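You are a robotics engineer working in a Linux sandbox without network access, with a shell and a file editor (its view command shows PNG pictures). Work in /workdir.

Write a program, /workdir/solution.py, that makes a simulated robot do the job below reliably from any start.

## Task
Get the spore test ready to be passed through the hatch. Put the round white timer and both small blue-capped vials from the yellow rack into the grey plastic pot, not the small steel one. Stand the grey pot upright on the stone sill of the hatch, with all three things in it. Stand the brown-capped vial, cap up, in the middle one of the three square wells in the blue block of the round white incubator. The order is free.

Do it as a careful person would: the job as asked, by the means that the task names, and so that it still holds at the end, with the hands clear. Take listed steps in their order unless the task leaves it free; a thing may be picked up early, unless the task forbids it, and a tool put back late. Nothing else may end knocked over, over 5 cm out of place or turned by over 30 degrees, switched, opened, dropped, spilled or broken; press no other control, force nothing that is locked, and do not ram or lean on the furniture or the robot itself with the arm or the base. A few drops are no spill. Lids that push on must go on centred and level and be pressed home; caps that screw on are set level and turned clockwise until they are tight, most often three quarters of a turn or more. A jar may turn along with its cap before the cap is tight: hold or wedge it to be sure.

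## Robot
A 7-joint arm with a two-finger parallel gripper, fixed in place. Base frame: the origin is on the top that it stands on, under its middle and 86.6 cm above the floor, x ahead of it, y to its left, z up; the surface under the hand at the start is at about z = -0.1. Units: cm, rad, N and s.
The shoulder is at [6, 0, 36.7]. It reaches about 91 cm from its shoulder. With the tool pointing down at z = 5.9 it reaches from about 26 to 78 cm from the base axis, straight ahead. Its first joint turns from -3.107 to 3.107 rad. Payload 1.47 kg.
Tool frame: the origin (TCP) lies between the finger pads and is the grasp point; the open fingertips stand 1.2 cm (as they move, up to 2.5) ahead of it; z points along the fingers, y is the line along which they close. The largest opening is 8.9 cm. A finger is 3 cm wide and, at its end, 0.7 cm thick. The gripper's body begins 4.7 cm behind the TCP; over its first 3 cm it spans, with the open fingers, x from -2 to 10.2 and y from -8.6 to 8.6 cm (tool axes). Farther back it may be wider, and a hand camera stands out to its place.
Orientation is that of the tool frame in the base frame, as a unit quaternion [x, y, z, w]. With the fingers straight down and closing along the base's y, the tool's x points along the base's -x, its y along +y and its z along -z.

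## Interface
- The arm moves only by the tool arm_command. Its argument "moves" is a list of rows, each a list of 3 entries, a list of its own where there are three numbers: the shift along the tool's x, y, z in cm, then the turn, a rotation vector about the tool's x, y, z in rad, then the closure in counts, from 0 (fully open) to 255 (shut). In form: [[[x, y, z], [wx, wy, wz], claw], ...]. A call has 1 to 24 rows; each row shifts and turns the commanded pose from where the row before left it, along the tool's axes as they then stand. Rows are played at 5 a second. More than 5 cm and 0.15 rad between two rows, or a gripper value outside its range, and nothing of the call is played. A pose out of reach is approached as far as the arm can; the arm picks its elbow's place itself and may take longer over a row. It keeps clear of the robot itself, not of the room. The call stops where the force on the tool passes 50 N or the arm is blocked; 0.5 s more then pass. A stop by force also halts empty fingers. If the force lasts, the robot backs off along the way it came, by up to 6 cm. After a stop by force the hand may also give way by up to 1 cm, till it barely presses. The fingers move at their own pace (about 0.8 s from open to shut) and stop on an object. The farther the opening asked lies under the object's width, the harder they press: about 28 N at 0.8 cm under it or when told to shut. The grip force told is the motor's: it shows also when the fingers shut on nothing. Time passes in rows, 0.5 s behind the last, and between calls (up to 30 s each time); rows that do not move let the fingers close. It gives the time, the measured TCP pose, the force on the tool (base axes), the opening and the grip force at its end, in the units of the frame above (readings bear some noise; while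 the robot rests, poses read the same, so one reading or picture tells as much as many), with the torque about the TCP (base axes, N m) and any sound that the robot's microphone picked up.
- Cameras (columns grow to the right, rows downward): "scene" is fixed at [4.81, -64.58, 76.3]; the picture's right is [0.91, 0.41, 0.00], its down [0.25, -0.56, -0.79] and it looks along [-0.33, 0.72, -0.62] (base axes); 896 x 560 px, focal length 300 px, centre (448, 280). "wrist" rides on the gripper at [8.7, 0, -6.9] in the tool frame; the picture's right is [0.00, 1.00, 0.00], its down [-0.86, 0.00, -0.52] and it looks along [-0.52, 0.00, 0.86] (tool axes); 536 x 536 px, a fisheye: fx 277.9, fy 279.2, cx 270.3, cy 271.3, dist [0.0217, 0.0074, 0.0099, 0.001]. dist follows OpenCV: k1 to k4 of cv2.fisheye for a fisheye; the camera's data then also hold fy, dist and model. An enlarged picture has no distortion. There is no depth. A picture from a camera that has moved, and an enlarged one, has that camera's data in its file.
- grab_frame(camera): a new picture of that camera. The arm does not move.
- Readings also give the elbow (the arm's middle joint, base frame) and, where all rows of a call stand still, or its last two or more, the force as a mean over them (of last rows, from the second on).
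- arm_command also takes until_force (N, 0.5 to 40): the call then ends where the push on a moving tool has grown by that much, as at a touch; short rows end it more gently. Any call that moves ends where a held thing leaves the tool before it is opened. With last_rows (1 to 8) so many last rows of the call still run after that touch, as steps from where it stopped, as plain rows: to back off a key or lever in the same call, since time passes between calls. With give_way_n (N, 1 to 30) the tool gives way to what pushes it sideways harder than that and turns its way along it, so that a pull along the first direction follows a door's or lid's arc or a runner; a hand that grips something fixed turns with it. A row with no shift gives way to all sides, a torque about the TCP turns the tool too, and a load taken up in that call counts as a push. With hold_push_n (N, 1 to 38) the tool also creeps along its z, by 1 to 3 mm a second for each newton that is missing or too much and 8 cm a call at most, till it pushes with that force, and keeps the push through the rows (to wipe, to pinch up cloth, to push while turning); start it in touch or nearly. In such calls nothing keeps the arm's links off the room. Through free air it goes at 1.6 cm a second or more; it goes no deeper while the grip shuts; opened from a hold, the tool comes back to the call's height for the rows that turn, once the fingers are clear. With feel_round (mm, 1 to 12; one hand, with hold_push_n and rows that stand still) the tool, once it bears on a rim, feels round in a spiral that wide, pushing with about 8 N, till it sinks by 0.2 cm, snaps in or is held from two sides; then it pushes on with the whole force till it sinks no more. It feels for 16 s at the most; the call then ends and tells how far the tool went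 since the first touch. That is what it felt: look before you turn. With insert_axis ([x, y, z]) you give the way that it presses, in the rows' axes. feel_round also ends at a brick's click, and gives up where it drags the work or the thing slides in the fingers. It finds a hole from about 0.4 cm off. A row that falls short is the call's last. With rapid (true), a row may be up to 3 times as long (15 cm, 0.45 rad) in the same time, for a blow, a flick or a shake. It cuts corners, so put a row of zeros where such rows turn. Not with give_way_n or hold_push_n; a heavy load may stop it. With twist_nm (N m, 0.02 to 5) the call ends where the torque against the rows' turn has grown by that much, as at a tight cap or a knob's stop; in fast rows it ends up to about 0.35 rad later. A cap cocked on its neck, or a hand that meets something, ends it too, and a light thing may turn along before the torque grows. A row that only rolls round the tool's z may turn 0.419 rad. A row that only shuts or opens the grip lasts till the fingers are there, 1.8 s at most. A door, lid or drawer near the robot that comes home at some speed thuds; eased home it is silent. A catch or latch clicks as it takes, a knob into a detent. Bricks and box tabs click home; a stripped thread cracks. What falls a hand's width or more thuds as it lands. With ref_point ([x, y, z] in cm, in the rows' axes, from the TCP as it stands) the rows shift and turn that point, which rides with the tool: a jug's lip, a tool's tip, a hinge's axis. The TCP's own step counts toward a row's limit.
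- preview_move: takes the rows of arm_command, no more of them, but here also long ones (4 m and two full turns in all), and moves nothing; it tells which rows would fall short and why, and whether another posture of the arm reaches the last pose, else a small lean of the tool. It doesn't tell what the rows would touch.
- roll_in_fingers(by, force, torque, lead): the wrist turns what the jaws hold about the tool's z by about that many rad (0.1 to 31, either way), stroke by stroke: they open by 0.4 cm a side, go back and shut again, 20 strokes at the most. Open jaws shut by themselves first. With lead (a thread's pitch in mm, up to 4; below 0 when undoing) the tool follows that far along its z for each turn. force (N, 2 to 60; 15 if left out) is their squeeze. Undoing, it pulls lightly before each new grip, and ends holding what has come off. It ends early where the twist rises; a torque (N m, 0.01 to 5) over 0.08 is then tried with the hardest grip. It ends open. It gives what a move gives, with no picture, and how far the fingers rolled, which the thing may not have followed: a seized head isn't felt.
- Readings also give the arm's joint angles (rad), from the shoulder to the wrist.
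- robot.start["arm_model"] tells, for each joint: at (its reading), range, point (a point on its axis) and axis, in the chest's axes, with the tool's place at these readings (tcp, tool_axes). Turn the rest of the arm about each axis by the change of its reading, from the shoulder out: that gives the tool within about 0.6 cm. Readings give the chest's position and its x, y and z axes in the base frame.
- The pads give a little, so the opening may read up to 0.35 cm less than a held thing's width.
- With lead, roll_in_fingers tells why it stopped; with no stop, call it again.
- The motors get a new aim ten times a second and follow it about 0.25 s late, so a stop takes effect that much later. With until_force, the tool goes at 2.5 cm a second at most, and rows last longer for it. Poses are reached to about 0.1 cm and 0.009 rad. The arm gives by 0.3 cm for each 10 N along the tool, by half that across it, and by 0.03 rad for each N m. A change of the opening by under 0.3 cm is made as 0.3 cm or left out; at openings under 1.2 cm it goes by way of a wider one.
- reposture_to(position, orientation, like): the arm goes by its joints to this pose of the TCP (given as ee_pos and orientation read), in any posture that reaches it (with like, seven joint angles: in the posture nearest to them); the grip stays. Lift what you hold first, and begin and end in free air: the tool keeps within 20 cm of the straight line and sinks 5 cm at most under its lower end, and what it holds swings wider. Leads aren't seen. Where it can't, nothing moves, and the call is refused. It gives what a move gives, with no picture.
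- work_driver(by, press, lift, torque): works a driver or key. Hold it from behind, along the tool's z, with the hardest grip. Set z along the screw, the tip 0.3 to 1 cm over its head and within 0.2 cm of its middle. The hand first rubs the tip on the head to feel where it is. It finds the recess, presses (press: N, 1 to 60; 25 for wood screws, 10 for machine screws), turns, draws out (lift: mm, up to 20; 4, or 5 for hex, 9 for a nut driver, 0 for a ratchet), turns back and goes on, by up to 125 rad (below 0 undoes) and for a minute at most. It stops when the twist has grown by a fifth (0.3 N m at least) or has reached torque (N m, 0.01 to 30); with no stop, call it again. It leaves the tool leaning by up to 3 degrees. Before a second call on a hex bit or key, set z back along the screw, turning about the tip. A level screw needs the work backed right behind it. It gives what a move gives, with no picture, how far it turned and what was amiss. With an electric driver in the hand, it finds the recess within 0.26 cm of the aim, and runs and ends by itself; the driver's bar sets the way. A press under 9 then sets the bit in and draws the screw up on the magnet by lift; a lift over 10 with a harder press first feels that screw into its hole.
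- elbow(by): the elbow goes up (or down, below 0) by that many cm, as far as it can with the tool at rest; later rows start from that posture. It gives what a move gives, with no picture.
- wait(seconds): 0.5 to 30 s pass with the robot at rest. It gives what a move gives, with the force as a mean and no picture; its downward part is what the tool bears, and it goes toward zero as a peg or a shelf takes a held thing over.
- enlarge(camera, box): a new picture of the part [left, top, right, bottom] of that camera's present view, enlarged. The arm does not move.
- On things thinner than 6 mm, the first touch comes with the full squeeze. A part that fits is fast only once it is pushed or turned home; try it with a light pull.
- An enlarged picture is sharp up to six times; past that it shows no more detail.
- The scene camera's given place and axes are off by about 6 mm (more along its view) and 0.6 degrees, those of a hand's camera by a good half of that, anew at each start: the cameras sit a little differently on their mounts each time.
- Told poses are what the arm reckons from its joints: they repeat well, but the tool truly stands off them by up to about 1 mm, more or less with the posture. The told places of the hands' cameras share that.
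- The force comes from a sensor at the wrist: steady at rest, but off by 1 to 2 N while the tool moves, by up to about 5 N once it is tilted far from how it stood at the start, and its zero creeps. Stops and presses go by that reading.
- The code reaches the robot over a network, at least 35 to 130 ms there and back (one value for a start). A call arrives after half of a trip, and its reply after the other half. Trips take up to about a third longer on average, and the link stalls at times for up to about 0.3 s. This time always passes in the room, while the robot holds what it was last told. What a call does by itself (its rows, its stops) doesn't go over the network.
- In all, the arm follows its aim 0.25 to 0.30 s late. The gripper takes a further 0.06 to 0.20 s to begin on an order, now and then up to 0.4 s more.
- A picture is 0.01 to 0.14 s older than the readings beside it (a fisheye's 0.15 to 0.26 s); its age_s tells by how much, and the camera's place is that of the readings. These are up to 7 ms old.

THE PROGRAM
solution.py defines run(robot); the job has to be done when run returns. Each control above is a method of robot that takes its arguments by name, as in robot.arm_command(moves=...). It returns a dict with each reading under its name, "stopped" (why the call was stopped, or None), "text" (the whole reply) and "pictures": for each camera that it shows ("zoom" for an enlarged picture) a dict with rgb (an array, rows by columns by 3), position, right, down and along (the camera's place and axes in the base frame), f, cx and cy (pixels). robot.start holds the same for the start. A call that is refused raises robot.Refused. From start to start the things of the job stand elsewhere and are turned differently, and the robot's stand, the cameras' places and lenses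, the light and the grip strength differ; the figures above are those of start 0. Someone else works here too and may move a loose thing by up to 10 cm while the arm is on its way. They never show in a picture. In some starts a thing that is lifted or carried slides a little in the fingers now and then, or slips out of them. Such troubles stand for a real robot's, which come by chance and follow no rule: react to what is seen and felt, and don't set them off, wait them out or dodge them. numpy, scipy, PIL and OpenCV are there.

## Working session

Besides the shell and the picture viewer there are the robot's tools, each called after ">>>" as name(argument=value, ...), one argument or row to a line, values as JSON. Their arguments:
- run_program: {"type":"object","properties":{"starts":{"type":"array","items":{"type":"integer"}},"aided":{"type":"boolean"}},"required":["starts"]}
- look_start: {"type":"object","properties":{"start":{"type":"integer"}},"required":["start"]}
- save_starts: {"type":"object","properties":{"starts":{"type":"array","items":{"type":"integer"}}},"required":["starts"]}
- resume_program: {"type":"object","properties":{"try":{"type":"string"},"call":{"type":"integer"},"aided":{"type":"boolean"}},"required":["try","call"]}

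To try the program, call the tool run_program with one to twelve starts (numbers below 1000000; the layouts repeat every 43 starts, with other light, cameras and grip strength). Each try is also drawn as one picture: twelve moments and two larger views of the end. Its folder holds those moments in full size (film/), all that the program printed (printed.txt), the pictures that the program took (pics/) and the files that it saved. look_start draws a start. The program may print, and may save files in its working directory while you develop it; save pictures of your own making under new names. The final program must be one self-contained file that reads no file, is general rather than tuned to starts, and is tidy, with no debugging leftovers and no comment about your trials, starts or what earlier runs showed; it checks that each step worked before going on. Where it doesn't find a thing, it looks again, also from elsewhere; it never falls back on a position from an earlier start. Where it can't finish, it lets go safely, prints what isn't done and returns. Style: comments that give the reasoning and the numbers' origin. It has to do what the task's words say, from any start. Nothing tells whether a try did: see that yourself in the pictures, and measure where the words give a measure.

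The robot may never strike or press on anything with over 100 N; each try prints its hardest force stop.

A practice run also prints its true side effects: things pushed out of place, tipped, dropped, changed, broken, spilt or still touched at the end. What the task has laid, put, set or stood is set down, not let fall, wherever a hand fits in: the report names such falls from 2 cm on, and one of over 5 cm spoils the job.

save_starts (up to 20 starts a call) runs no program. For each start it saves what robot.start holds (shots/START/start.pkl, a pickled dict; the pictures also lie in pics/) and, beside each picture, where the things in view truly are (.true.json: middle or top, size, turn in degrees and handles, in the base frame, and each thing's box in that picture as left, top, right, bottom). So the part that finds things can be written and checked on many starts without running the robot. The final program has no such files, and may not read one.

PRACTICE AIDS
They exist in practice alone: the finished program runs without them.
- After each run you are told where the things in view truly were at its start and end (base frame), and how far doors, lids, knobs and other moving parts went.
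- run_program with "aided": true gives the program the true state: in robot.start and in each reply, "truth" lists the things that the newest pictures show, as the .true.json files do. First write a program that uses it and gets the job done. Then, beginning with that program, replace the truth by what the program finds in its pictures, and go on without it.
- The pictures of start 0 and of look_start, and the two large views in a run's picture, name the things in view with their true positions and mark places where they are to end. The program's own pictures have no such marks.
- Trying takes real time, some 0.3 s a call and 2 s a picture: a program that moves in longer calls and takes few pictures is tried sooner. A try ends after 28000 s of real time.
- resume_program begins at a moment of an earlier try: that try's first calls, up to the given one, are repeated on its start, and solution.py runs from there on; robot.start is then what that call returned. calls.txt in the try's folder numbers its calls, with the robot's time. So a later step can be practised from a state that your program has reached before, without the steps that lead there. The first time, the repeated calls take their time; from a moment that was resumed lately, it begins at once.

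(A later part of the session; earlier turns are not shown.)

```bash
cd /workdir && cat src/30_view.py src/35_room.py src/38_fit.py
```

```text
# ---------------------------------------------------------------------------- pictures

def blur(image, sigma):
    return cv2.GaussianBlur(image, (0, 0), sigma)


class View:
    """A picture with its camera.  `fix` corrects the camera's told place and axes (three shifts
    and three turns along its own axes); `screens` are convex sets of points that block the sight."""

    def __init__(self, picture, fix=np.zeros(6), screens=()):
        self.rgb = picture["rgb"]
        self.focal = np.array([picture["f"], picture.get("fy", picture["f"])])
        self.centre = np.array([picture["cx"], picture["cy"]]) - 0.5    # told from a pixel's corner
        self.bend = np.r_[1, picture["dist"]] if picture.get("model") == "fisheye" else None
        self.told_place = np.array(picture["position"], float)
        self.told_axes = Rotation.from_matrix(
            np.column_stack([picture["right"], picture["down"], picture["along"]])).as_matrix()
        self.correct(fix)

        clear = np.ones(self.rgb.shape[:2], np.uint8)
        if self.bend is not None:                       # the fisheye's corners are dark
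            rows, columns = np.indices(clear.shape)
            clear[np.hypot(columns - self.centre[0], rows - self.centre[1]) > 1.14 * self.focal[0]] = 0
        for points in screens:
            outline = np.clip(self.project(points), -1e4, 1e4).astype(np.int32)
            cv2.fillConvexPoly(clear, cv2.convexHull(outline), 0)
        self.clear = cv2.erode(clear, np.ones((5, 5)), borderValue=0).astype(np.float32)

        # In logarithms, shade is a shift of all three colours, and a colour cast a shift of each.
        # Most of any picture here is grey stone, so its paler pixels give the cast.
        self.colour = np.log(self.rgb.astype(np.float32) + 8)
        self.glare = self.rgb.max(-1) > 245
        tint = (self.colour - self.colour.mean(-1, keepdims=True))[(self.clear > 0) & ~self.glare][::15]
        pale = tint[np.ptp(tint, axis=1) < 0.45]
        if len(pale) > 100:
            self.colour -= np.median(pale, 0)
        self.shade = self.colour.mean(-1)
        self.smooth = blur(self.rgb.astype(np.float32), 0.6)
        self.masks = {"clear": self.clear}

    def correct(self, fix):
        self.place = self.told_place + self.told_axes @ fix[:3]
        self.axes = self.told_axes @ turn(fix[3:6])

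    def mask(self, look):
        """Where the picture has this look, from 0 to 1; 0 where the hand hides it."""
        if look not in self.masks:
            self.masks[look] = self.find(look) * self.clear
        return self.masks[look]

    def find(self, look):
        if look == "plain":                             # against the speckled stone's roughness
            fine = blur(np.abs(blur(self.shade, 0.9) - blur(self.shade, 2.5)), 1.2)
            rough = cv2.medianBlur(np.uint8(np.minimum(2000 * fine, 255)), 7).astype(np.float32)
            return np.clip(2 - 3 * rough / max(np.median(rough[self.clear > 0]), 1), 0, 1)
        # Colours go by the log ratios of red, green and blue.  The share of red over green in
        # the warmth is about 0.2 on the rack and 0.5 on the brown cap; the vials' brown middles
        # are far darker than that cap.
        red, green, blue = cv2.split(blur(self.colour, 0.7))
        warm, light = red - blue, self.shade - np.median(self.shade[self.clear > 0])
        if look == "yellow":
            return (green - blue > 0.55) & (red - green > -0.1) & (red - green < 0.33 * warm)
        if look == "brown":                             # overexposure washes it out
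            return ((warm > np.where(self.glare, 0.22, 0.4)) & (light > -1.1)
                    & (red - green > 0.32 * warm) & (red - green < 0.8 * warm))
        if look == "blue":                              # a blue cap's top also pales with the lamp's sheen
            return (warm < np.interp(self.rgb[..., 2], (170, 220), (-0.55, -0.28))) & (red - green < 0.2 * warm)
        if look == "purple":
            return (red - green > 0.15) & (blue - green > 0.35)
        return self.mask("plain") * (light > 0.1) * (np.abs(warm) < 0.35)       # white

    def bent(self, angle):
        return angle * np.polynomial.polynomial.polyval(angle ** 2, self.bend)

    def project(self, points):
        seen = (points - self.place) @ self.axes
        if self.bend is None:
            scale = 1 / np.maximum(seen[..., 2], 1e-3)
        else:
            aside = np.maximum(np.hypot(seen[..., 0], seen[..., 1]), 1e-9)
            scale = self.bent(np.arctan2(aside, seen[..., 2])) / aside
        return seen[..., :2] * scale[..., None] * self.focal + self.centre

    def rays(self, pixels):
        flat = (pixels - self.centre) / self.focal
        if self.bend is not None:
            aside = np.maximum(np.linalg.norm(flat, axis=-1, keepdims=True), 1e-9)
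            angles = np.linspace(0, 1.5, 500)
            flat = flat * np.tan(np.interp(aside, self.bent(angles), angles)) / aside
        return unit(np.concatenate([flat, np.ones_like(flat[..., :1])], -1)) @ self.axes.T

    def onto(self, pixels, height):
        """Where the rays of these pixels meet the level plane at `height`."""
        rays = self.rays(pixels)
        return self.place + rays * (height - self.place[2]) / np.minimum(rays[..., 2:], -1e-3)

    def sample(self, points, *images):
        """The images' values where the points (rows, columns, 3) show; 0 outside the picture."""
        pixels = np.clip(self.project(points), -9, 9999).astype(np.float32)
        return [cv2.remap(image, pixels, None, cv2.INTER_LINEAR) for image in images]


def hand_screens(opening):
    """What the hand hides from its own camera, as convex sets of points in the tool's frame."""
    half, tip = opening / 2, fingertip(opening)
    finger = [(half - 0.1, tip + 0.1), (half + 0.9, tip + 0.1), (half + 1.4, tip - 3.6), (half - 0.1, tip - 3.6)]
    linkage = [(half - 0.1, tip - 3.0), (half + 1.6, tip - 3.0), (half + 3.8, tip - 6.0), (5.5, -8), (0.8, -5)]
    parts = [[(x, side * y, z) for x in (-1.6, 1.6) for y, z in part]
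             for part in (finger, linkage) for side in (-1, 1)]
    body = [(x, y, z) for x, z in ((2.1, -4.7), (2.1, -8), (-2, -4.7)) for y in np.linspace(-5, 5, 7)]
    return [np.array(part, float) for part in parts + [body]]


class Eyes:
    def __init__(self, robot, hand):
        self.robot, self.hand = robot, hand
        self.fix = np.zeros(6)
        self.first, self.first_pose = View(robot.start["pictures"]["wrist"]), hand.measured()

    def view(self, picture, screens):
        place, axes = self.hand.measured()
        return View(picture, self.fix, [place + part @ axes.T for part in hand_screens(self.hand.opening)]
                    + list(screens))

    def snap(self, screens=()):
        self.hand.settle()
        return self.view(self.robot.grab_frame(camera="wrist")["pictures"]["wrist"], screens)

    def zoom(self, point, size, screens=()):
        """An enlarged picture, `size` cm wide at `point`."""
        self.hand.settle()
        place, axes = self.hand.measured()
        # The camera rides on the hand, so the first picture tells where in it the point shows.
        same = self.first_pose[0] + self.first_pose[1] @ ((point - place) @ axes)
        half = np.clip(self.first.focal[0] * size / 2 / np.linalg.norm(same - self.first.place), 45, 200)
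        middle = np.clip(self.first.project(same), half, np.array(self.first.rgb.shape[1::-1]) - half)
        reply = self.robot.enlarge(camera="wrist", box=[int(v) for v in np.r_[middle - half, middle + half]])
        return self.view(reply["pictures"]["zoom"], screens)

    def look(self, point, size, screens=()):
        """Enlarging pays only for small things: a wide box comes out coarser than the fisheye."""
        return self.zoom(point, size, screens) if size else self.snap(screens)


# ---------------------------------------------------------------------------- finding the room

def level_grid(low, high, step, height):
    x, y = np.meshgrid(np.arange(low[0], high[0], step), np.arange(low[1], high[1], step))
    return np.dstack([x, y, np.full_like(x, height)])


def stone_matches(views, counter):
    """Spots of the counter's speckle that two views share, as rows of (view, view, pixel, pixel).
    Laid onto the counter, the views differ only by small shifts."""
    step, half, reach = 0.1, 20, 14                     # patches of 4 cm, sought within 1.4 cm
    middle = np.mean([view.place for view in views], 0)
    grid = level_grid(middle - 36, middle + 36, step, counter)
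    plans = []
    for view in views:
        shade, clear = view.sample(grid, view.shade, view.clear)
        steep = unit(view.place - grid)[..., 2] > 0.55
        coarse = np.abs(blur(shade, 3) - blur(shade, 8))
        even = coarse < 6 * np.median(coarse[steep & (clear > 0.9)])     # no edge of a thing
        usable = cv2.erode(np.uint8(steep & even & (clear > 0.9)), np.ones((2 * half + 1,) * 2), borderValue=0)
        plans.append((np.clip(blur(shade, 1) - blur(shade, 4), -0.12, 0.12), usable))

    def patch(image, row, column, size):
        return image[row - size:row + size + 1, column - size:column + size + 1]

    def vertex(before, at, after):
        return (before - after) / (2 * (before - 2 * at + after) - 1e-9)

    found, spots = [], range(half + reach, len(grid) - half - reach - 1, 35)
    for (a, (plan_a, usable_a)), (b, (plan_b, usable_b)) in itertools.combinations(enumerate(plans), 2):
        for row, column in itertools.product(spots, spots):
            if usable_a[row, column] and usable_b[row, column]:
                match = cv2.matchTemplate(patch(plan_b, row, column, half + reach),
                                          patch(plan_a, row, column, half), cv2.TM_CCOEFF_NORMED)
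                _, best, _, (x, y) = cv2.minMaxLoc(match)
                if best > 0.55 and 0 < x < 2 * reach and 0 < y < 2 * reach:
                    shift = np.array([x - reach + vertex(*match[y, x - 1:x + 2]),
                                      y - reach + vertex(*match[y - 1:y + 2, x]), 0])
                    spot = grid[row, column]
                    found.append([a, b, *views[a].project(spot), *views[b].project(spot + step * shift)])
    return np.array(found)


def calibrate(views):
    """The hand camera's true mount (see View.correct) and the counter's height: those for which
    all views put each speckle in the same place.  Gives None if the views share too few."""
    # Each view has a small error of its own, as the tool stands up to 1 mm off its told pose.
    own_error = np.array([0.04, 0.04, 0.04, 0.002, 0.002, 0.002])
    height = np.mean([view.place[2] for view in views])
    guess = np.zeros(7 + 6 * len(views))                # the robot stands on the counter
    for _ in range(2):
        matches = stone_matches(views, guess[6])
        if len(matches) < 40:
            return None
        which = matches[:, :2].astype(int)
        sights = np.array([[views[k].rays(pixel) @ views[k].axes for k, pixel in zip(pair, row[2:].reshape(2, 2))]
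                           for pair, row in zip(which, matches)])

        def misses(guess):
            for view, own in zip(views, guess[7:].reshape(-1, 6)):
                view.correct(guess[:6] + own * own_error)
            places = np.array([view.place for view in views])[which]
            rays = (np.array([view.axes for view in views])[which] @ sights[..., None])[..., 0]
            spots = places + rays * (guess[6] - places[..., 2:]) / rays[..., 2:]
            apart = (spots[:, 0] - spots[:, 1])[:, :2] / (height - guess[6])
            return np.r_[apart.ravel() / 0.002, 0.5 * guess[7:]]        # a match is good to 0.001 rad

        guess = least_squares(misses, guess, loss="cauchy", x_scale="jac").x
        misses(guess)
    return guess[:6], guess[6]


def find_hatch(views, counter, bearing):
    """At the sill's height the pale wall meets the dark splashback in one straight line, from the
    room's corner to the hatch.  Its direction and its end place the hatch."""
    step, size = 0.25, 640
    middle = np.mean([view.place for view in views], 0)
    grid = level_grid(middle - size * step / 2, middle + size * step / 2 - 1e-6, step, counter + SILL_HEIGHT)
    rise, count = np.zeros((2, size, size), np.float32), 0.5
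    for view in views:
        shade, clear = view.sample(grid, view.shade, view.clear)
        clear = cv2.erode(clear, np.ones((9, 9)))
        wall, = view.sample(grid + 2.5 * UP, view.mask("plain"))
        rise += clear * wall * np.tanh(np.array(np.gradient(blur(shade, 2))) / 0.1)     # a step of about 0.5
        count = count + clear
    rise /= count

    # The line is there along the wall and missing along the sill.
    along = np.arange(-12, END_WALL - 4, step)
    pattern = np.float32([np.where(along > WALL_END[0], 1, -1) / (along > WALL_END[0]).sum()])
    best, best_score = None, 0.2
    for yaw in bearing + np.arange(-0.7, 0.7, 0.007):
        warp = cv2.getRotationMatrix2D((size / 2, size / 2), np.degrees(yaw), 1)
        across = cv2.warpAffine(cv2.addWeighted(rise[0], np.cos(yaw), rise[1], -np.sin(yaw), 0), warp, (size, size))
        _, score, _, (x, y) = cv2.minMaxLoc(cv2.matchTemplate(np.maximum(across, 0), pattern, cv2.TM_CCORR))
        if score > best_score:
            corner = [(x - size / 2) * step - along[0], (y - size / 2) * step - WALL_END[1], 0]
            best, best_score = Hatch(np.r_[middle[:2], counter] + turn(yaw * UP) @ corner, yaw), score
    return best


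# ---------------------------------------------------------------------------- fitting outlines

STRIP = 20                                              # samples to either side of an outline
SCATTER = np.random.default_rng(0).normal(size=(1500, 6))


def shown(view, points, hiders):
    """Which of the points are in the picture, and hidden neither by the hand nor by an obstacle."""
    sights = points + unit(view.place - points) * np.geomspace(0.2, 12, 16)[:, None, None]
    clear = view.sample(points[None], view.clear)[0][0] > 0.9
    return np.all([clear] + [distance(sights).min(0) > -0.03 for distance in hiders], 0)


def edge_strips(thing, view, reach, hiders):
    """Looks for edges across the thing's outline, up to `reach` to either side.  Gives the
    outline's points, the step from sample to sample at each, and the edges' strengths (0 to 1)."""
    points, runs, spacing = thing.outline(view.place)
    visible = shown(view, points, hiders)
    if visible.sum() < 5:
        return np.zeros((0, 3)), np.zeros((0, 3)), np.zeros((0, 2 * STRIP + 1))
    points, runs = points[visible], runs[visible]
    pixel = np.linalg.norm(view.place - thing.middle) / view.focal[0]
    step = max(reach, 6 * pixel) / STRIP
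    steps = step * unit(np.cross(runs, view.place - points))
    # Averaging along the outline evens out the stone's speckle.
    strips = [view.sample(points[:, None] + share * spacing * runs[:, None]
                          + np.arange(-STRIP, STRIP + 1)[:, None] * steps[:, None], view.smooth)[0]
              for share in np.linspace(-0.7, 0.7, 7)]
    strips, width = np.mean(strips, 0), max(1.3, 0.6 * pixel / step)
    edges = np.linalg.norm(gaussian_filter1d(strips, width, axis=1, order=1, mode="nearest"), axis=-1)
    edges *= 2.5 * width / (strips.mean((1, 2))[:, None] + 25)          # now a step's contrast
    return points, steps, edges / (edges.max(1, keepdims=True) + 0.08)


def fit(thing, views, doubt, hiders=(), rounds=4):
    """Moves the thing onto the edges in the views.  `doubt` tells how far it may be off: three
    shifts and three turns.  Gives it with the mean strength of the edges on its outline."""
    def strength(moves, points, steps, edges):
        # For small moves, each point of the outline slides along its strip in proportion.
        slides = np.hstack([steps, np.cross(points - thing.middle, steps)]) / (steps ** 2).sum(1, keepdims=True)
        hits = np.clip(np.rint(moves @ slides.T + STRIP), 0, 2 * STRIP).astype(int)
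        return edges[np.arange(len(edges)), hits].sum(1)

    doubt, gone = np.array(doubt, float), np.zeros(6)
    lever = np.linalg.norm(thing.outline(views[0].place)[0] - thing.middle, axis=1).mean()
    widest = max(doubt[:3].max(), lever * doubt[3:].max())
    hiders = [distance for distance in hiders if distance(thing.middle) < 12 + 2 * lever]
    for scale in 0.45 ** np.arange(rounds + 1):
        own = [thing.distance] if isinstance(thing, Vial) else []        # the cap hides the tube
        strips = [edge_strips(thing, view, 1.3 * scale * widest, hiders + own) for view in views]
        count = sum(len(points) for points, _, _ in strips)
        if count < 12:
            return thing, 0
        if scale < 1.1 * 0.45 ** rounds:                # each view may be off by a millimetre of its own
            return thing, sum(strength(SCATTER[:150] * np.repeat([0.035, 0], 3), *strip).max() for strip in strips) / count
        move = np.zeros(6)
        for spread in (0.55, 0.25, 0.1):
            tries = np.vstack([move, move + spread * scale * doubt * SCATTER])
            strain = (((gone + tries) / np.maximum(doubt, 1e-9)) ** 2).sum(1)
            move = tries[(sum(strength(tries, *strip) for strip in strips) / count - 0.015 * strain).argmax()]
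        thing, gone = thing.moved(move[:3], move[3:]), gone + move


def skin_score(thing, views, hiders):
    """The share of the thing's visible skin that looks as it should, for the look that does best."""
    shares = [0]
    for look in thing.skins:
        points = thing.skin_points(look)
        hits = np.concatenate([view.sample(points[None], view.mask(look))[0][0][shown(view, points, hiders)]
                               for view in views])
        shares.append(hits.sum() / max(len(hits), 4))
    return max(shares)


def recognise(guesses, views, doubt, hiders, enough=1.0):
    """The best fit from these guesses that has the thing's outline and its skin, or None.  An
    outline that scores `enough` does without the skin."""
    best, best_merit = None, 0
    for guess in guesses if views else ():
        thing, score = fit(guess, views, doubt, hiders)
        skin = skin_score(thing, views, hiders)
        DEBUG.append((score, skin))
        seen = score >= enough or (score >= thing.least[0] and skin >= thing.least[1])
        if seen and score + 0.25 * skin > best_merit + 0.02:
            best, best_merit = thing, score + 0.25 * skin
            best.q = (score, skin)  # DEBUG
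    return best


def find_near(thing, views, hiders, rise=0.15):
    """The thing within about 2 cm of where it was.  An outline that covers only part of it can
    score nearly as well as the right one, so the guesses are spread all round."""
    spread = 0.8 if isinstance(thing, Vial) else 1.4
    guesses = [thing.moved(shift, 0 * UP) for shift in [0 * UP, *(spread * heading(np.arange(6) * np.pi / 3))]]
    rough = recognise(guesses, views, (spread / 2, spread / 2, rise, 0, 0, 0.1), hiders, 0.55)
    return rough and (recognise([rough], views, (0.2, 0.2, rise, 0, 0, 0.03), hiders, 0.55) or rough)
DEBUG=[]
```

```bash
cd /workdir && cat src/40_find.py src/45_round.py
```

```text
# ---------------------------------------------------------------------------- finding by colour

def blobs(mask, least):
    """The pixels (column, row) of each patch of at least so many."""
    count, labels, stats, _ = cv2.connectedComponentsWithStats(np.uint8(mask))
    for k in 1 + np.flatnonzero(stats[1:, cv2.CC_STAT_AREA] >= least):
        left, top, width, height = stats[k, :4]
        yield np.argwhere(labels[top:top + height, left:left + width] == k)[:, ::-1] + [left, top]


def rectangle(points):
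    """The middle, the short side and the long side of the least rectangle round level points."""
    corners = cv2.boxPoints(cv2.minAreaRect(points[:, :2].astype(np.float32)))
    return corners.mean(0), *sorted(np.diff(corners[:3], axis=0), key=np.linalg.norm)


def find_rack(views, counter):
    """The yellow patch that, laid onto the counter, comes closest to the rack's size."""
    best, least = None, np.inf
    for view in views:
        for pixels in blobs(cv2.morphologyEx(view.mask("yellow"), cv2.MORPH_CLOSE, np.ones((3, 3))), 150):
            middle, short, long = rectangle(view.onto(pixels, counter + RACK_FLOOR))
            centre = np.r_[middle, counter + RACK_TOP]
            misfit = abs(np.linalg.norm(long) - RACK_LENGTH) + 2 * abs(np.linalg.norm(short) - RACK_WIDTH)
            if misfit < min(least, 22) and 20 < np.linalg.norm(centre) < 90:
                best, least = Rack(centre, azimuth(long)), misfit
    return best


def find_block(views, hatch, hiders):
    """Blue that all views put in one place at the block's height gives the first guess."""
    step = 0.2
    grid = hatch.outward(level_grid((-HATCH_WIDTH, -COUNTER_DEPTH), (END_WALL, 0), step, BLOCK_TOP))
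    blue, seen = np.sum([view.sample(grid, view.mask("blue"), view.clear) for view in views], 0)
    guesses = []
    for cells in blobs(cv2.morphologyEx(np.uint8(blue > 0.6 * seen + 0.1), cv2.MORPH_CLOSE, np.ones((7, 7))),
                       0.4 * BLOCK_LENGTH * BLOCK_WIDTH / step ** 2):
        centre, _, long = rectangle(grid[cells[:, 1], cells[:, 0]])
        guesses.append(Block(np.r_[centre, hatch.corner[2] + WELL_FLOOR], azimuth(long)))
    return recognise(guesses, views, (1, 1, 0.3, 0, 0, 0.2), hiders)


def find_spots(views, look, hatch, hiders):
    """Patches of this colour and about a cap's size, placed in space: (votes, point), the surest
    first.  Each patch goes to that point on its ray where most views show such a patch."""
    heights = hatch.corner[2] + np.arange(CAP_RADIUS, SILL_HEIGHT + POT_HEIGHT + 1, 0.15)
    patches = [list(blobs(view.mask(look), 6)) for view in views]
    sizes = [np.zeros(view.clear.shape, np.float32) for view in views]
    for size, found in zip(sizes, patches):
        for pixels in found:
            size[pixels[:, 1], pixels[:, 0]] = len(pixels)
    images = [(blur(view.mask(look), 1), cv2.dilate(size, np.ones((5, 5)))) for view, size in zip(views, sizes)]

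    def area(view, points, pixels):                     # a cap covers 1.1 to 2.2 square cm
        return pixels * (np.linalg.norm(points - view.place, axis=1) / view.focal[0]) ** 2

    found = []
    for view, pixels in ((view, pixels) for view, some in zip(views, patches) for pixels in some):
        points = view.onto(pixels.mean(0), heights[:, None])
        size, (x, y, _) = area(view, points, len(pixels)), hatch.inward(points).T
        keep = ((0.12 < size) & (size < 6) & (-HATCH_WIDTH < x) & (x < END_WALL)
                & (-COUNTER_DEPTH < y) & (y < SILL_DEPTH) & shown(view, points, hiders))
        if keep.any():
            points, size, votes = points[keep], size[keep], 0
            for other, pair in zip(views, images):
                (hit,), (count,) = other.sample(points[None], *pair)
                votes = votes + hit * (area(other, points, count) < 6) - 0.4 * (1 - hit) * shown(other, points, hiders)
            # Seen from one place only, it is taken to lie as low as it can.
            best = np.flatnonzero(votes > votes.max() - 0.15)
            pick = best[0] if votes.max() < 1.3 else best[len(best) // 2]
            found.append((votes[pick] * min(size[pick], 1) ** 0.5, points[pick]))
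    spots = []
    for votes, point in sorted(found, key=lambda spot: -spot[0]):
        if votes > 0.2 and all(np.linalg.norm(point - other) > 1.15 for _, other in spots):
            spots.append((votes, point))
    return spots


def fit_vial(kind, views, near, hatch, hiders):
    """The vial whose cap or purple end is within 3 cm of `near`, from close views.  It may stand,
    lean in a hole by up to 0.35 rad, or lie."""
    caps, ends = ([(votes, spot) for votes, spot in find_spots(views, look, hatch, hiders)
                   if np.linalg.norm(spot - near) < 6] for look in (kind.colour, "purple"))
    leans = [UP, *(UP + 0.3 * heading(np.arange(6) * np.pi / 3))]
    guesses = [kind.under(cap, axis) for _, cap in caps[:4] if np.linalg.norm(cap - near) < 3 for axis in leans][:14]
    for votes, end in ends[:2]:
        guesses += [kind.under(cap, cap - end) for _, cap in caps[:3]
                    if 2 < np.linalg.norm(cap - end) < 5.2 and end[2] < cap[2] + 2.5]
        if votes > 1.5 and np.linalg.norm(end - near) < 2:
            guesses += [kind(end - 1.2 * axis, axis) for axis in heading(np.arange(16) * np.pi / 8)]
    # A patch of colour lies on the vial's upper side, by more or less.
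    guesses = [guess.moved(-down * UP, 0 * UP) for guess in guesses if guess.distance(near) < 2.4 for down in (0.1, 0.7)]
    vial = recognise(guesses, views, np.repeat([0.4, 0.12], 3), hiders)
    # The fit may have latched on to one view alone, or to the wrong end of the cap.
    for _ in range(2):
        if vial:
            lines = [vial.axis] + [unit(vial.cap - view.place) for view in views]
            guesses = [vial] + [vial.moved(off * line, 0 * UP) for line in lines for off in (-0.5, 0.5)]
            vial = recognise(guesses, views, np.repeat([0.2, 0.06], 3), hiders)
    if vial and vial.axis[2] > np.cos(0.13):            # it can't rest at so small a slant
        return recognise([kind.under(vial.cap, UP)], views, np.repeat([0.1, 0], 3), hiders) or vial
    return vial


# ---------------------------------------------------------------------------- finding by shape

def ring_votes(views, grid, step, radius):
    """For each point of a level grid, how well the views show a circle of `radius` round it with
    something smooth inside.  The speckle's edges point all ways, so their votes cancel."""
    span = np.arange(-int(radius / step) - 3, int(radius / step) + 4) * step
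    spot = span + 1j * span[:, None] + 1e-9
    ring, disc = np.exp(-((np.abs(spot) - radius) / step) ** 2), 1.0 * (np.abs(spot) < radius - 0.9)
    ring, disc, double = ring / ring.sum(), disc / disc.sum(), (spot / np.abs(spot)) ** 2
    field, smooth, seen = 0, 0, 0
    for view in views:
        shade, clear, plain = view.sample(grid, view.shade, view.clear, view.mask("plain"))
        clear = cv2.erode(clear, np.ones((5, 5)))
        down, right = np.gradient(blur(shade, 1))
        field = field + clear * (right + 1j * down) ** 2 / (right ** 2 + down ** 2 + 0.03 ** 2)
        smooth, seen = smooth + clear * plain, seen + clear
    votes = cv2.filter2D(field.real, -1, ring * double.real) + cv2.filter2D(field.imag, -1, ring * double.imag)
    return (votes / (cv2.filter2D(seen, -1, ring) + 0.7)
            + 0.2 * cv2.filter2D(smooth, -1, disc) / (cv2.filter2D(seen, -1, disc) + 0.3))


def find_standing(kind, views, hatch, hiders):
    """A round thing that stands on the counter or the sill, by its widest circle near the top."""
    step, (height, radius) = 0.25, kind.profile[min(2, len(kind.profile) - 1)]
    found = []
    for level, near, far in ((0, -COUNTER_DEPTH, 0), (SILL_HEIGHT, -SPLASHBACK, SILL_DEPTH)):
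        grid = hatch.outward(level_grid((-HATCH_WIDTH, near - radius), (END_WALL, far + radius), step, level + height))
        votes = ring_votes(views, grid, step, radius)
        peaks = (votes == cv2.dilate(votes, np.ones((13, 13)))) & (votes > 0.2)
        for vote, top in zip(votes[peaks], grid[peaks]):
            thing = kind(top - height * UP)
            core = thing.rings([(height / 2, 0.6 * radius)])
            if near < hatch.inward(top)[1] < far and all(distance(core).min() > 0 for distance in hiders):
                found.append((vote, thing))
    guesses = [thing for _, thing in sorted(found, key=lambda guess: -guess[0])[:4]]
    return recognise(guesses, views, (0.7, 0.7, 0.4, 0, 0, 0), hiders)
```

```bash
cd /workdir && cat src/50_job.py
```

```text
# ---------------------------------------------------------------------------- what is where

# Where the first pictures are taken from: distance from the shoulder toward the rack, height, and
# the hand's facing and tilt.  The rack stands on the open counter, so there is room above it even
# before the walls are known, and the turns between the pictures calibrate the camera.
OVERVIEW = ((36, 25, 0.0, 0.1), (36, 26, -2.2, 0.7), (56, 18, -0.3, 0.7),
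            (56, 26, 1.7, 1.1), (32, 26, 1.3, 1.0), (40, 26, 2.7, 0.7))
WANTED = {Block: 1, Pot: 1, Timer: 1, BrownVial: 1, BlueVial: 2}


class Scene:
    """What the robot has seen of the room, and the looks by which it learns more."""

    def __init__(self, robot):
        self.robot, self.hand = robot, Hand(robot)
        self.eyes = Eyes(robot, self.hand)
        self.bearing = self.hatch = self.rack = None
        self.corridor = []                              # stands in for the room until that is found
        self.things = []
        self.held = self.grip = None
        self.riders = []                                # what lies in the held thing

    def all(self, kind):
        return [thing for thing in self.things if isinstance(thing, kind)]

    def one(self, kind):
        return next(iter(self.all(kind)), None)

    def missing(self):
        return [kind for kind, count in WANTED.items() if len(self.all(kind)) < count]

    def contents(self, thing):
        return [other for other in self.things
                if isinstance(thing, Pot) and other is not thing and thing.holds(other.middle)]

    def in_hand(self):
        place, axes = self.hand.measured()
        return self.held.placed(place + axes @ self.grip.foot, axes @ self.grip.axis)

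    def obstacles(self, *without):
        gone = [*without, self.held, *self.riders]
        return (STAND + (self.hatch.obstacles() if self.hatch else self.corridor)
                + [thing.distance for thing in [self.rack] + self.things if thing and thing not in gone])

    # ------------------------------------------------------------------------ taking pictures

    def go(self, place, axes):
        """Tells whether the hand could go there."""
        way = self.hand.best_way(place[None, None], axes[None], np.zeros(1), self.obstacles(), WIDE_OPEN)
        return bool(way) and self.hand.travel(way, self.obstacles())

    def hover(self, reach, height, facing, tilt):
        return self.go(self.hand.arm.shoulder * [1, 1, 0] + reach * heading(self.bearing) + height * UP,
                       tool_axes(self.bearing + facing, tilt))

    def overview(self, twist=0.0):
        views = []
        for reach, height, facing, tilt in OVERVIEW:
            if self.hover(reach, height, facing + twist, tilt):
                self.hand.grip(WIDE_OPEN)
                views.append(self.eyes.snap())
        return views

    def viewpoints(self, point, slant, distance):
        """Poses of the tool whose camera has `point` well within its picture and clear of the
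        fingers: places, axes, the lines of sight, and what speaks against each."""
        compass = np.arange(12) * np.pi / 6
        slants = np.repeat([slant, 0.6 * slant], len(compass))[:, None]
        sights = np.sin(slants) * heading(np.tile(compass, 2)) - np.cos(slants) * UP
        rays = point - sights[:, None] * np.arange(2, 9)[:, None]
        cost = 2 * (slant - slants[:, 0]) + (tightness(rays, 0, 1, self.obstacles()) < 0)
        tools = np.array([tool_axes(facing, tilt) for facing in compass for tilt in (0, 0.3, 0.6, 0.9, 1.2)])
        x, y, z = np.moveaxis(sights @ tools, -1, 0)
        off_middle = np.hypot((np.arctan2(-x, z) - 0.22) / 0.3, y / 0.55)
        tool, sight = np.nonzero(off_middle < 1)
        tools, sights, cost = tools[tool], sights[sight], cost[sight] + 0.2 * off_middle[tool, sight]
        # It backs off along the line of sight until the fingertips are above all things.
        places = point - distance * sights - tools @ CAMERA
        places += sights * np.maximum(ABOVE_ALL + 3 - places[:, 2:], 0) / sights[:, 2:]
        return places, tools, sights, cost

    def look_at(self, point, size, slant, distance, count):
        """Pictures of `point` from `count` sides, about `slant` off the vertical; enlarged to
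        `size` cm unless that is None."""
        hand, views = self.hand, []
        places, axes, sights, cost = self.viewpoints(point, slant, distance)
        for _ in range(count + 2):
            way = len(views) < count and hand.best_way(places[:, None], axes, cost, self.obstacles(), hand.opening)
            if not way:
                break
            if hand.travel(way, self.obstacles()):
                views.append(self.eyes.look(point, size))
            apart = np.arccos(np.clip(sights @ sights[way.index], -1, 1))
            cost = cost + np.maximum(3 * (1.6 * slant - apart), apart - 1.6 * slant)     # best a third round
        return views

    # ------------------------------------------------------------------------ finding

    def get_bearings(self):
        """The rack lies along the counter.  Until the room is found, the arm keeps above all
        things, and strays no farther from that line than it already is or the overview needs."""
        hand = self.hand
        rack = find_rack([View(picture) for picture in self.robot.start["pictures"].values()], 0)
        for _ in range(3):
            if not rack:                                # a quarter turn on the spot shows more
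                hand.slide(hand.place, turn(np.pi / 2 * UP) @ hand.axes, until_force=10)
                rack = find_rack([self.eyes.snap()], 0)
        if not rack:
            raise Trouble("the yellow rack doesn't show")
        self.bearing = azimuth(rack.middle - hand.arm.shoulder)
        centres, radii, wanted = hand.arm.balls(hand.posture[None], hand_balls(hand.opening))
        self.corridor = [floor(ABOVE_ALL)]
        for side in heading(rack.yaw + np.array([0.5, -0.5]) * np.pi):
            limit = max((centres @ side + radii + wanted).max(), rack.middle @ side + 31)
            self.corridor.append(lambda p, side=side, limit=limit: limit - p @ side)

    def find_room(self, views):
        found = calibrate(views)
        if found:
            self.eyes.fix, counter = found
            self.hatch = find_hatch(views, counter, self.bearing)
        return self.hatch

    def note(self, thing):
        """Takes a newly found thing in place of the one of its kind that was known."""
        if thing:
            self.things = [other for other in self.things if type(other) is not type(thing)] + [thing]

    def find_things(self, views):
        packed = Counter(type(thing) for thing in self.contents(self.one(Pot)))
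        self.rack, self.things = find_rack(views, self.hatch.corner[2]) or self.rack, []
        self.note(find_block(views, self.hatch, self.obstacles()))
        for kind in Pot, Timer, SteelPot:
            self.note(find_standing(kind, views, self.hatch, self.obstacles()))
        # The wells and the pot only show what is in them from close above.
        for thing in self.all((Block, Pot)):
            close = self.look_at(thing.middle, thing.close_up, slant=0.3, distance=19, count=2)
            seen = find_near(thing, close, self.obstacles(thing), 0.3)
            if close and not seen:
                raise Trouble(f"the {thing.name} isn't where it was")
            self.note(seen)
            views = views + close
        self.note(find_standing(Timer, views, self.hatch, self.obstacles(self.one(Timer))))
        for kind in BrownVial, BlueVial:
            self.find_vials(kind, views, packed[kind])

    def find_vials(self, kind, views, packed):
        """Blue vials in the pot need no closer look, and of the `packed` ones some may lie hidden
        on its floor.  Still, a vial that plainly shows outside the pot goes before them."""
        pot = kind is BlueVial and self.one(Pot)
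        spots, inside = [], []
        for look in kind.skins:
            found = find_spots(views, look, self.hatch, self.obstacles())
            spots += [(votes, spot) for votes, spot in found if not (pot and pot.holds(spot))]
            inside += [kind(np.r_[spot[:2], pot.at(POT_FLOOR)[2]])
                       for _, spot in found if pot and pot.holds(spot)][len(inside):]
        if pot:
            inside += [kind(pot.at(POT_FLOOR + CAP_RADIUS), heading(k)) for k in range(len(inside), packed)]
        looks = 0
        for votes, spot in sorted(spots, key=lambda spot: -spot[0]):
            if (len(self.all(kind)) + len(inside) * (votes < 2) < WANTED[kind] and looks < WANTED[kind] + 2
                    and all(vial.distance(spot) > 0.9 for vial in self.all(Vial))):
                looks += 1
                self.things += filter(None, [self.inspect(kind, spot)])
        self.things += inside[:WANTED[kind] - len(self.all(kind))]

    def inspect(self, kind, spot):
        """A vial is small and may lean or lie, so it gets a close look from three sides."""
        views = self.look_at(spot - 0.5 * UP, 12, slant=0.62, distance=21, count=3)
        return fit_vial(kind, views, spot, self.hatch, self.obstacles())

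    def survey(self):
        """Finds everything afresh.  What doesn't show is looked for along the counter and the sill."""
        if self.bearing is None:
            self.get_bearings()
        views = self.overview()
        if not (self.hatch or self.find_room(views) or self.find_room(views + self.overview(0.5))):
            raise Trouble("the counter and the hatch don't show")
        self.find_things(views)
        if self.missing():
            for y, x in itertools.product((-48, -20, 6), range(-70, 50, 22)):
                views += self.look_at(self.hatch.outward([x, y, 4]), None, slant=0.25, distance=28, count=1)
            self.find_things(views)

    def confirm(self, thing, within=0.9):
        """Makes sure from where the hand is that `thing` still stands in its place, and mends
        that place by what little it is off."""
        view = self.eyes.look(thing.middle, thing.close_up, [self.in_hand().rings()] if self.held else [])
        seen = find_near(thing, [view], self.obstacles(thing))
        if seen is None or np.linalg.norm(seen.middle - thing.middle) > within:
            raise Trouble(f"the {thing.name} isn't where it was")
        shift = (seen.middle - thing.middle) * [1, 1, 0]
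        for part in [thing] + self.contents(thing):
            part.foot = part.foot + shift
        return shift


# ---------------------------------------------------------------------------- the job

Goal = namedtuple("Goal", "foot cost axis", defaults=(0, UP))
PATIENCE = 6                                            # tries for each thing


class Job(Scene):
    def __init__(self, robot):
        super().__init__(robot)
        self.shunned = []                               # grasps that failed: (place, closing line)
        self.taken_with = None                          # the tool's axes as it took the held thing

    # ------------------------------------------------------------------------ choosing a grip

    def way_to_take(self, thing, grip):
        places, axes = thing.tool_poses(grip)
        cost = 2.0 * thing.lies * np.abs(axes[:, 2, 1])     # both fingers are to reach as low
        for place, line in self.shunned:
            cost += 0.4 * (np.linalg.norm(places - place, axis=1) < 4) * (np.abs(axes[:, :, 1] @ line) > 0.85)
        return self.hand.best_way(np.stack([places + axes @ grip.way, places], 1), axes, cost,
                                  self.obstacles(thing), grip.jaws.wide)

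    def way_to_put(self, thing, grip, goals, drop):
        """Straight down by `drop` onto one of the goals, and away again with open fingers."""
        if not goals:
            return None
        poses = [thing.placed(goal.foot, goal.axis).tool_poses(grip) for goal in goals]
        places, axes = (np.concatenate(part) for part in zip(*poses))
        cost = np.repeat([goal.cost for goal in goals], len(places) // len(goals))
        return self.hand.best_way(np.stack([places + drop * UP, places, places + axes @ grip.way], 1), axes,
                                  cost, self.obstacles(thing, *self.contents(thing)), grip.jaws.release)

    def choose_grip(self, thing, goals, drop):
        """The grip that leaves most room both where the thing is and where it is to go, and the
        way to it; None if there is none."""
        best, best_merit = None, -np.inf
        for grip in thing.grips():
            if 2 - grip.cost < best_merit + 0.25:       # it couldn't be much better
                continue
            take = self.way_to_take(thing, grip)
            put = take and self.way_to_put(thing, grip, goals, drop)
            if put and take.merit + put.merit - grip.cost > best_merit:
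                best, best_merit = (grip, take), take.merit + put.merit - grip.cost
        return best

    # ------------------------------------------------------------------------ taking and putting

    def holding(self):
        return bool(self.held) and self.grip.jaws.least < self.hand.opening < self.grip.jaws.most

    def hold(self, thing, grip):
        """Notes how `thing` sits in the fingers, or with None that they are empty."""
        self.held, self.grip, self.riders, self.taken_with = thing, grip, self.contents(thing), self.hand.axes
        self.hand.load, self.hand.level = NO_LOAD, None
        if thing:
            points = thing.placed(grip.foot, grip.axis).rings(count=12)
            self.hand.load = np.column_stack([points, np.zeros(len(points)), np.full(len(points), 1.8)])
            self.hand.level = grip.axis if isinstance(thing, Pot) and not thing.lies else None

    def let_go(self, opening):
        hand, way = self.hand, self.grip.way
        hand.grip(opening)
        self.hold(None, None)
        hand.slide(hand.place + hand.axes @ way, speed=4)

    def approach(self, way):
        if not self.hand.travel(way, self.obstacles()):
            raise Trouble("there is no free way for the arm")

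    def take(self, thing, grip, way):
        hand = self.hand
        hand.grip(grip.jaws.wide)
        self.approach(way)
        above, place = way.stops + self.confirm(thing)
        hand.slide(above)
        blocked = hand.slide(place, speed=1.2 if thing.lies else 2.5, until_force=5)
        if blocked and thing.lies and hand.place[2] < place[2] + 2 * SLACK:     # they met what it lies on
            place = hand.place + 0.15 * UP
            blocked = hand.slide(place)
        if not blocked:
            self.confirm(thing)
            hand.grip(grip.jaws.shut)
        self.hold(thing, grip)
        if blocked or not self.holding():
            self.shunned.append((place, way.axes[:, 1]))
            self.let_go(grip.jaws.wide)
            raise Trouble(f"the fingers {'met something beside' if blocked else 'missed'} the {thing.name}")
        # A vial leaves its hole along its own axis; what stands under the edge of the robot's
        # plate comes out from under it.
        up = UP if thing.lies else thing.axis
        if tightness(thing.rings() + 3 * up, 0, 1, STAND) < 0.7:
            up = unit(up + 1.2 * heading(azimuth(thing.foot)))
        stopped = hand.slide(place + 0.6 * UP, speed=3) or hand.slide(hand.place + 6 * up, speed=5)
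        if stopped or not self.holding():
            raise Trouble(f"lifting the {thing.name} failed ({stopped or 'it slipped'})")

    def lower(self, place, snug):
        """Down until the held thing touches; tells whether that was at about the height of `place`.
        A stop comes 0.3 s late, so the hand creeps wherever it may touch."""
        hand = self.hand
        touched = (hand.slide(place + 1.0 * UP, speed=0.6 if snug else 1.5, until_force=4)
                   or hand.slide(place - 1.2 * UP, speed=0.6, until_force=4))
        if not self.holding():
            raise Trouble(f"the {self.held.name} slipped out of the fingers")
        # It touches early by as much as it has slid in the fingers; on a rim, by 2.4 cm or more.
        return bool(touched) and hand.place[2] < place[2] + 2

    def put(self, goals, drop, onto=None):
        """Sets the held thing down on one of the goals, which belong to the thing `onto`."""
        hand, thing = self.hand, self.held
        way = self.way_to_put(thing, self.grip, goals, drop)
        if not way:
            raise Trouble(f"there is no room to put the {thing.name}")
        self.approach(way)
        above, place, _ = way.stops + (self.confirm(onto) if onto else 0)
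        # The pads centre a thing across, but along their width it may sit askew: so if it lands on
        # a rim, that is the direction in which to try again.
        for off in np.outer((0, 0.4, -0.4, 0.8, -0.8), unit(np.cross(way.axes[:, 1], UP))):
            hand.slide(above + off)
            if self.lower(place + off, snug=isinstance(onto, Block)):
                break
            hand.slide(above + off, speed=4)
        else:
            raise Trouble(f"the {thing.name} didn't come to rest where it should")

        foot, spin = place + off + way.axes @ self.grip.foot, hand.axes @ self.taken_with.T
        for rider in self.riders:
            rider.foot, rider.axis = foot + spin @ (rider.foot - thing.foot), spin @ rider.axis
        thing.foot, thing.axis = foot, way.axes @ self.grip.axis
        self.let_go(self.grip.jaws.release)

    def move(self, thing, goals, drop, onto=None):
        """Tells whether any grip had room at both ends."""
        choice = self.choose_grip(thing, goals, drop)
        if choice:
            self.take(thing, *choice)
            self.put(goals, drop, onto)
            self.confirm(thing, within=2.5)
        return bool(choice)

    def carry(self, thing, goals, drop, onto=None):
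        """What has fallen over, or stands too awkwardly for one grip, is first stood on a bare
        place.  If it has fallen against something, it is laid clear of that before."""
        if thing.lies and not self.is_bare(thing.middle[None], thing)[0]:
            self.move(thing, self.free_spots(thing, lying=True), 3.0)
        if thing.lies or not self.move(thing, goals, drop, onto):
            if not (self.move(thing, self.free_spots(thing), 3.0) and self.move(thing, goals, drop, onto)):
                raise Trouble(f"no grip on the {thing.name} has room")

    def is_bare(self, spots, thing):
        """Whether the counter under each spot has room for the thing and the fingers round it."""
        size = max(thing.profile[:, 1].max(), thing.profile[-1, 0] / 2) + 2.5
        rings = Thing(self.hatch.corner[2] * UP).rings([(0.2, share * size) for share in (0.3, 0.65, 1)])
        others = self.obstacles(thing, *self.contents(thing))
        return tightness(spots[:, None] * [1, 1, 0] + rings, 0, 1, others) > 0

    def free_spots(self, thing, lying=False):
        """Bare places on the counter, well in from its edges, in easy reach and near the thing."""
        spots = self.hatch.outward(level_grid((-24, 12 - COUNTER_DEPTH), (30, -10), 2, 0).reshape(-1, 3))
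        spots = spots[self.is_bare(spots, thing)]
        reach = np.linalg.norm((spots - self.hand.arm.shoulder)[:, :2], axis=1)
        cost = 0.01 * np.linalg.norm((spots - thing.foot)[:, :2], axis=1) + 0.03 * np.maximum(np.abs(reach - 42) - 10, 0)
        axis = heading(azimuth(thing.axis)) if lying else UP
        if lying:
            spots = spots + thing.profile[:, 1].max() * UP - thing.profile[-1, 0] / 2 * axis
        return [Goal(spots[k], cost[k], axis) for k in np.argsort(cost)[:90:5]]

    def set_aside(self, thing):
        self.carry(thing, self.free_spots(thing), 3.0)

    def free_hand(self):
        """What the hand still holds goes back where it stood, or else to a bare place; it comes
        down from above all things, as one of them may have been moved."""
        hand, thing = self.hand, self.held
        for goals in [Goal(thing.foot)] * (not thing.lies), self.free_spots(thing, thing.lies):
            if self.holding():
                with contextlib.suppress(Trouble):
                    self.put(goals, 8.0)
        if self.holding():                              # as a last resort, right where it is
            hand.slide(hand.place - 40 * UP, speed=1.5, until_force=4)
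        if self.held:
            self.let_go(self.grip.jaws.release)

    # ------------------------------------------------------------------------ the steps

    def incubate(self, vial):
        block = self.one(Block)
        self.carry(vial, [Goal(block.foot)], BLOCK_TOP - WELL_FLOOR + 2, block)

    def pack(self, thing):
        # The timer goes to one side of the pot's floor.  That leaves a sickle for the vials, the
        # first of which keeps off its widest place, so that the second finds room as well.
        pot, timer = self.one(Pot), self.one(Timer)
        inside = self.contents(pot)
        radii = (1.2,) if thing is timer else (3.2, 3.45, 3.7)
        goals = []
        for radius, angle in itertools.product(radii, np.arange(36) * np.pi / 18):
            foot = pot.at(POT_FLOOR) + radius * heading(angle)
            gap = min([other.distance(thing.placed(foot).rings()).min() for other in inside], default=1)
            cost = max(0.7 - gap, 0)
            if inside == [timer]:
                cost += 2 * abs(abs(wrap(angle - azimuth(pot.foot - timer.foot))) - 0.35)
            goals.append(Goal(foot, cost))
        if inside:
            goals = sorted(goals, key=lambda goal: goal.cost)[:30]
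        self.carry(thing, goals, POT_HEIGHT + 2, pot)

    def shelve(self, pot):
        # Near the jamb the sill is in easy reach; the pot goes well in from its edge.
        goals = [Goal(self.hatch.outward([x, 12, SILL_HEIGHT]), 0.01 * abs(x + 20)) for x in (-14, -20, -26, -32)]
        self.carry(pot, goals, 2.0)

    def open_steps(self, given_up=()):
        """What is left to do, in order, as (thing, step, what the step achieves)."""
        steps = [(vial, self.incubate, "standing in the middle well")
                 for vial in self.all(BrownVial) for block in self.all(Block) if not block.holds(vial)]
        for pot in self.all(Pot):
            loose = [thing for thing in self.all(Timer) + self.all(BlueVial)
                     if thing not in self.contents(pot) and type(thing) not in given_up]
            if loose and self.hatch.inward(pot.foot)[2] > 1:    # under the sash the hand has no room
                steps.append((pot, self.set_aside, "filled"))
            steps += [(thing, self.pack, "in the grey pot") for thing in loose]
            if loose or not self.hatch.bears(pot):
                steps.append((pot, self.shelve, "standing on the sill"))
        return [step for step in steps if type(step[0]) not in given_up]

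    def work(self):
        """Looks, does what is left, and looks again, until a look finds nothing left to do."""
        tries, blind = Counter(), 0
        while blind < PATIENCE:
            try:
                blind += 1
                self.survey()
                blind = 0
                steps = self.open_steps([kind for kind in tries if tries[kind] >= PATIENCE * WANTED[kind]])
                if not steps:
                    break
                for thing, step, _ in steps:
                    tries[type(thing)] += 1
                    step(thing)
            except Trouble as trouble:
                print(f"Looking again: {trouble}.")
                if self.held:
                    self.free_hand()
        with contextlib.suppress(Trouble):
            if self.hatch:
                self.hover(*OVERVIEW[0])
        for kind in self.missing():
            print(f"Not done: the {kind.name} wasn't found.")
        for thing, _, state in self.open_steps():
            print(f"Not done: the {thing.name} isn't {state}.")


def run(robot):
    Job(robot).work()
```

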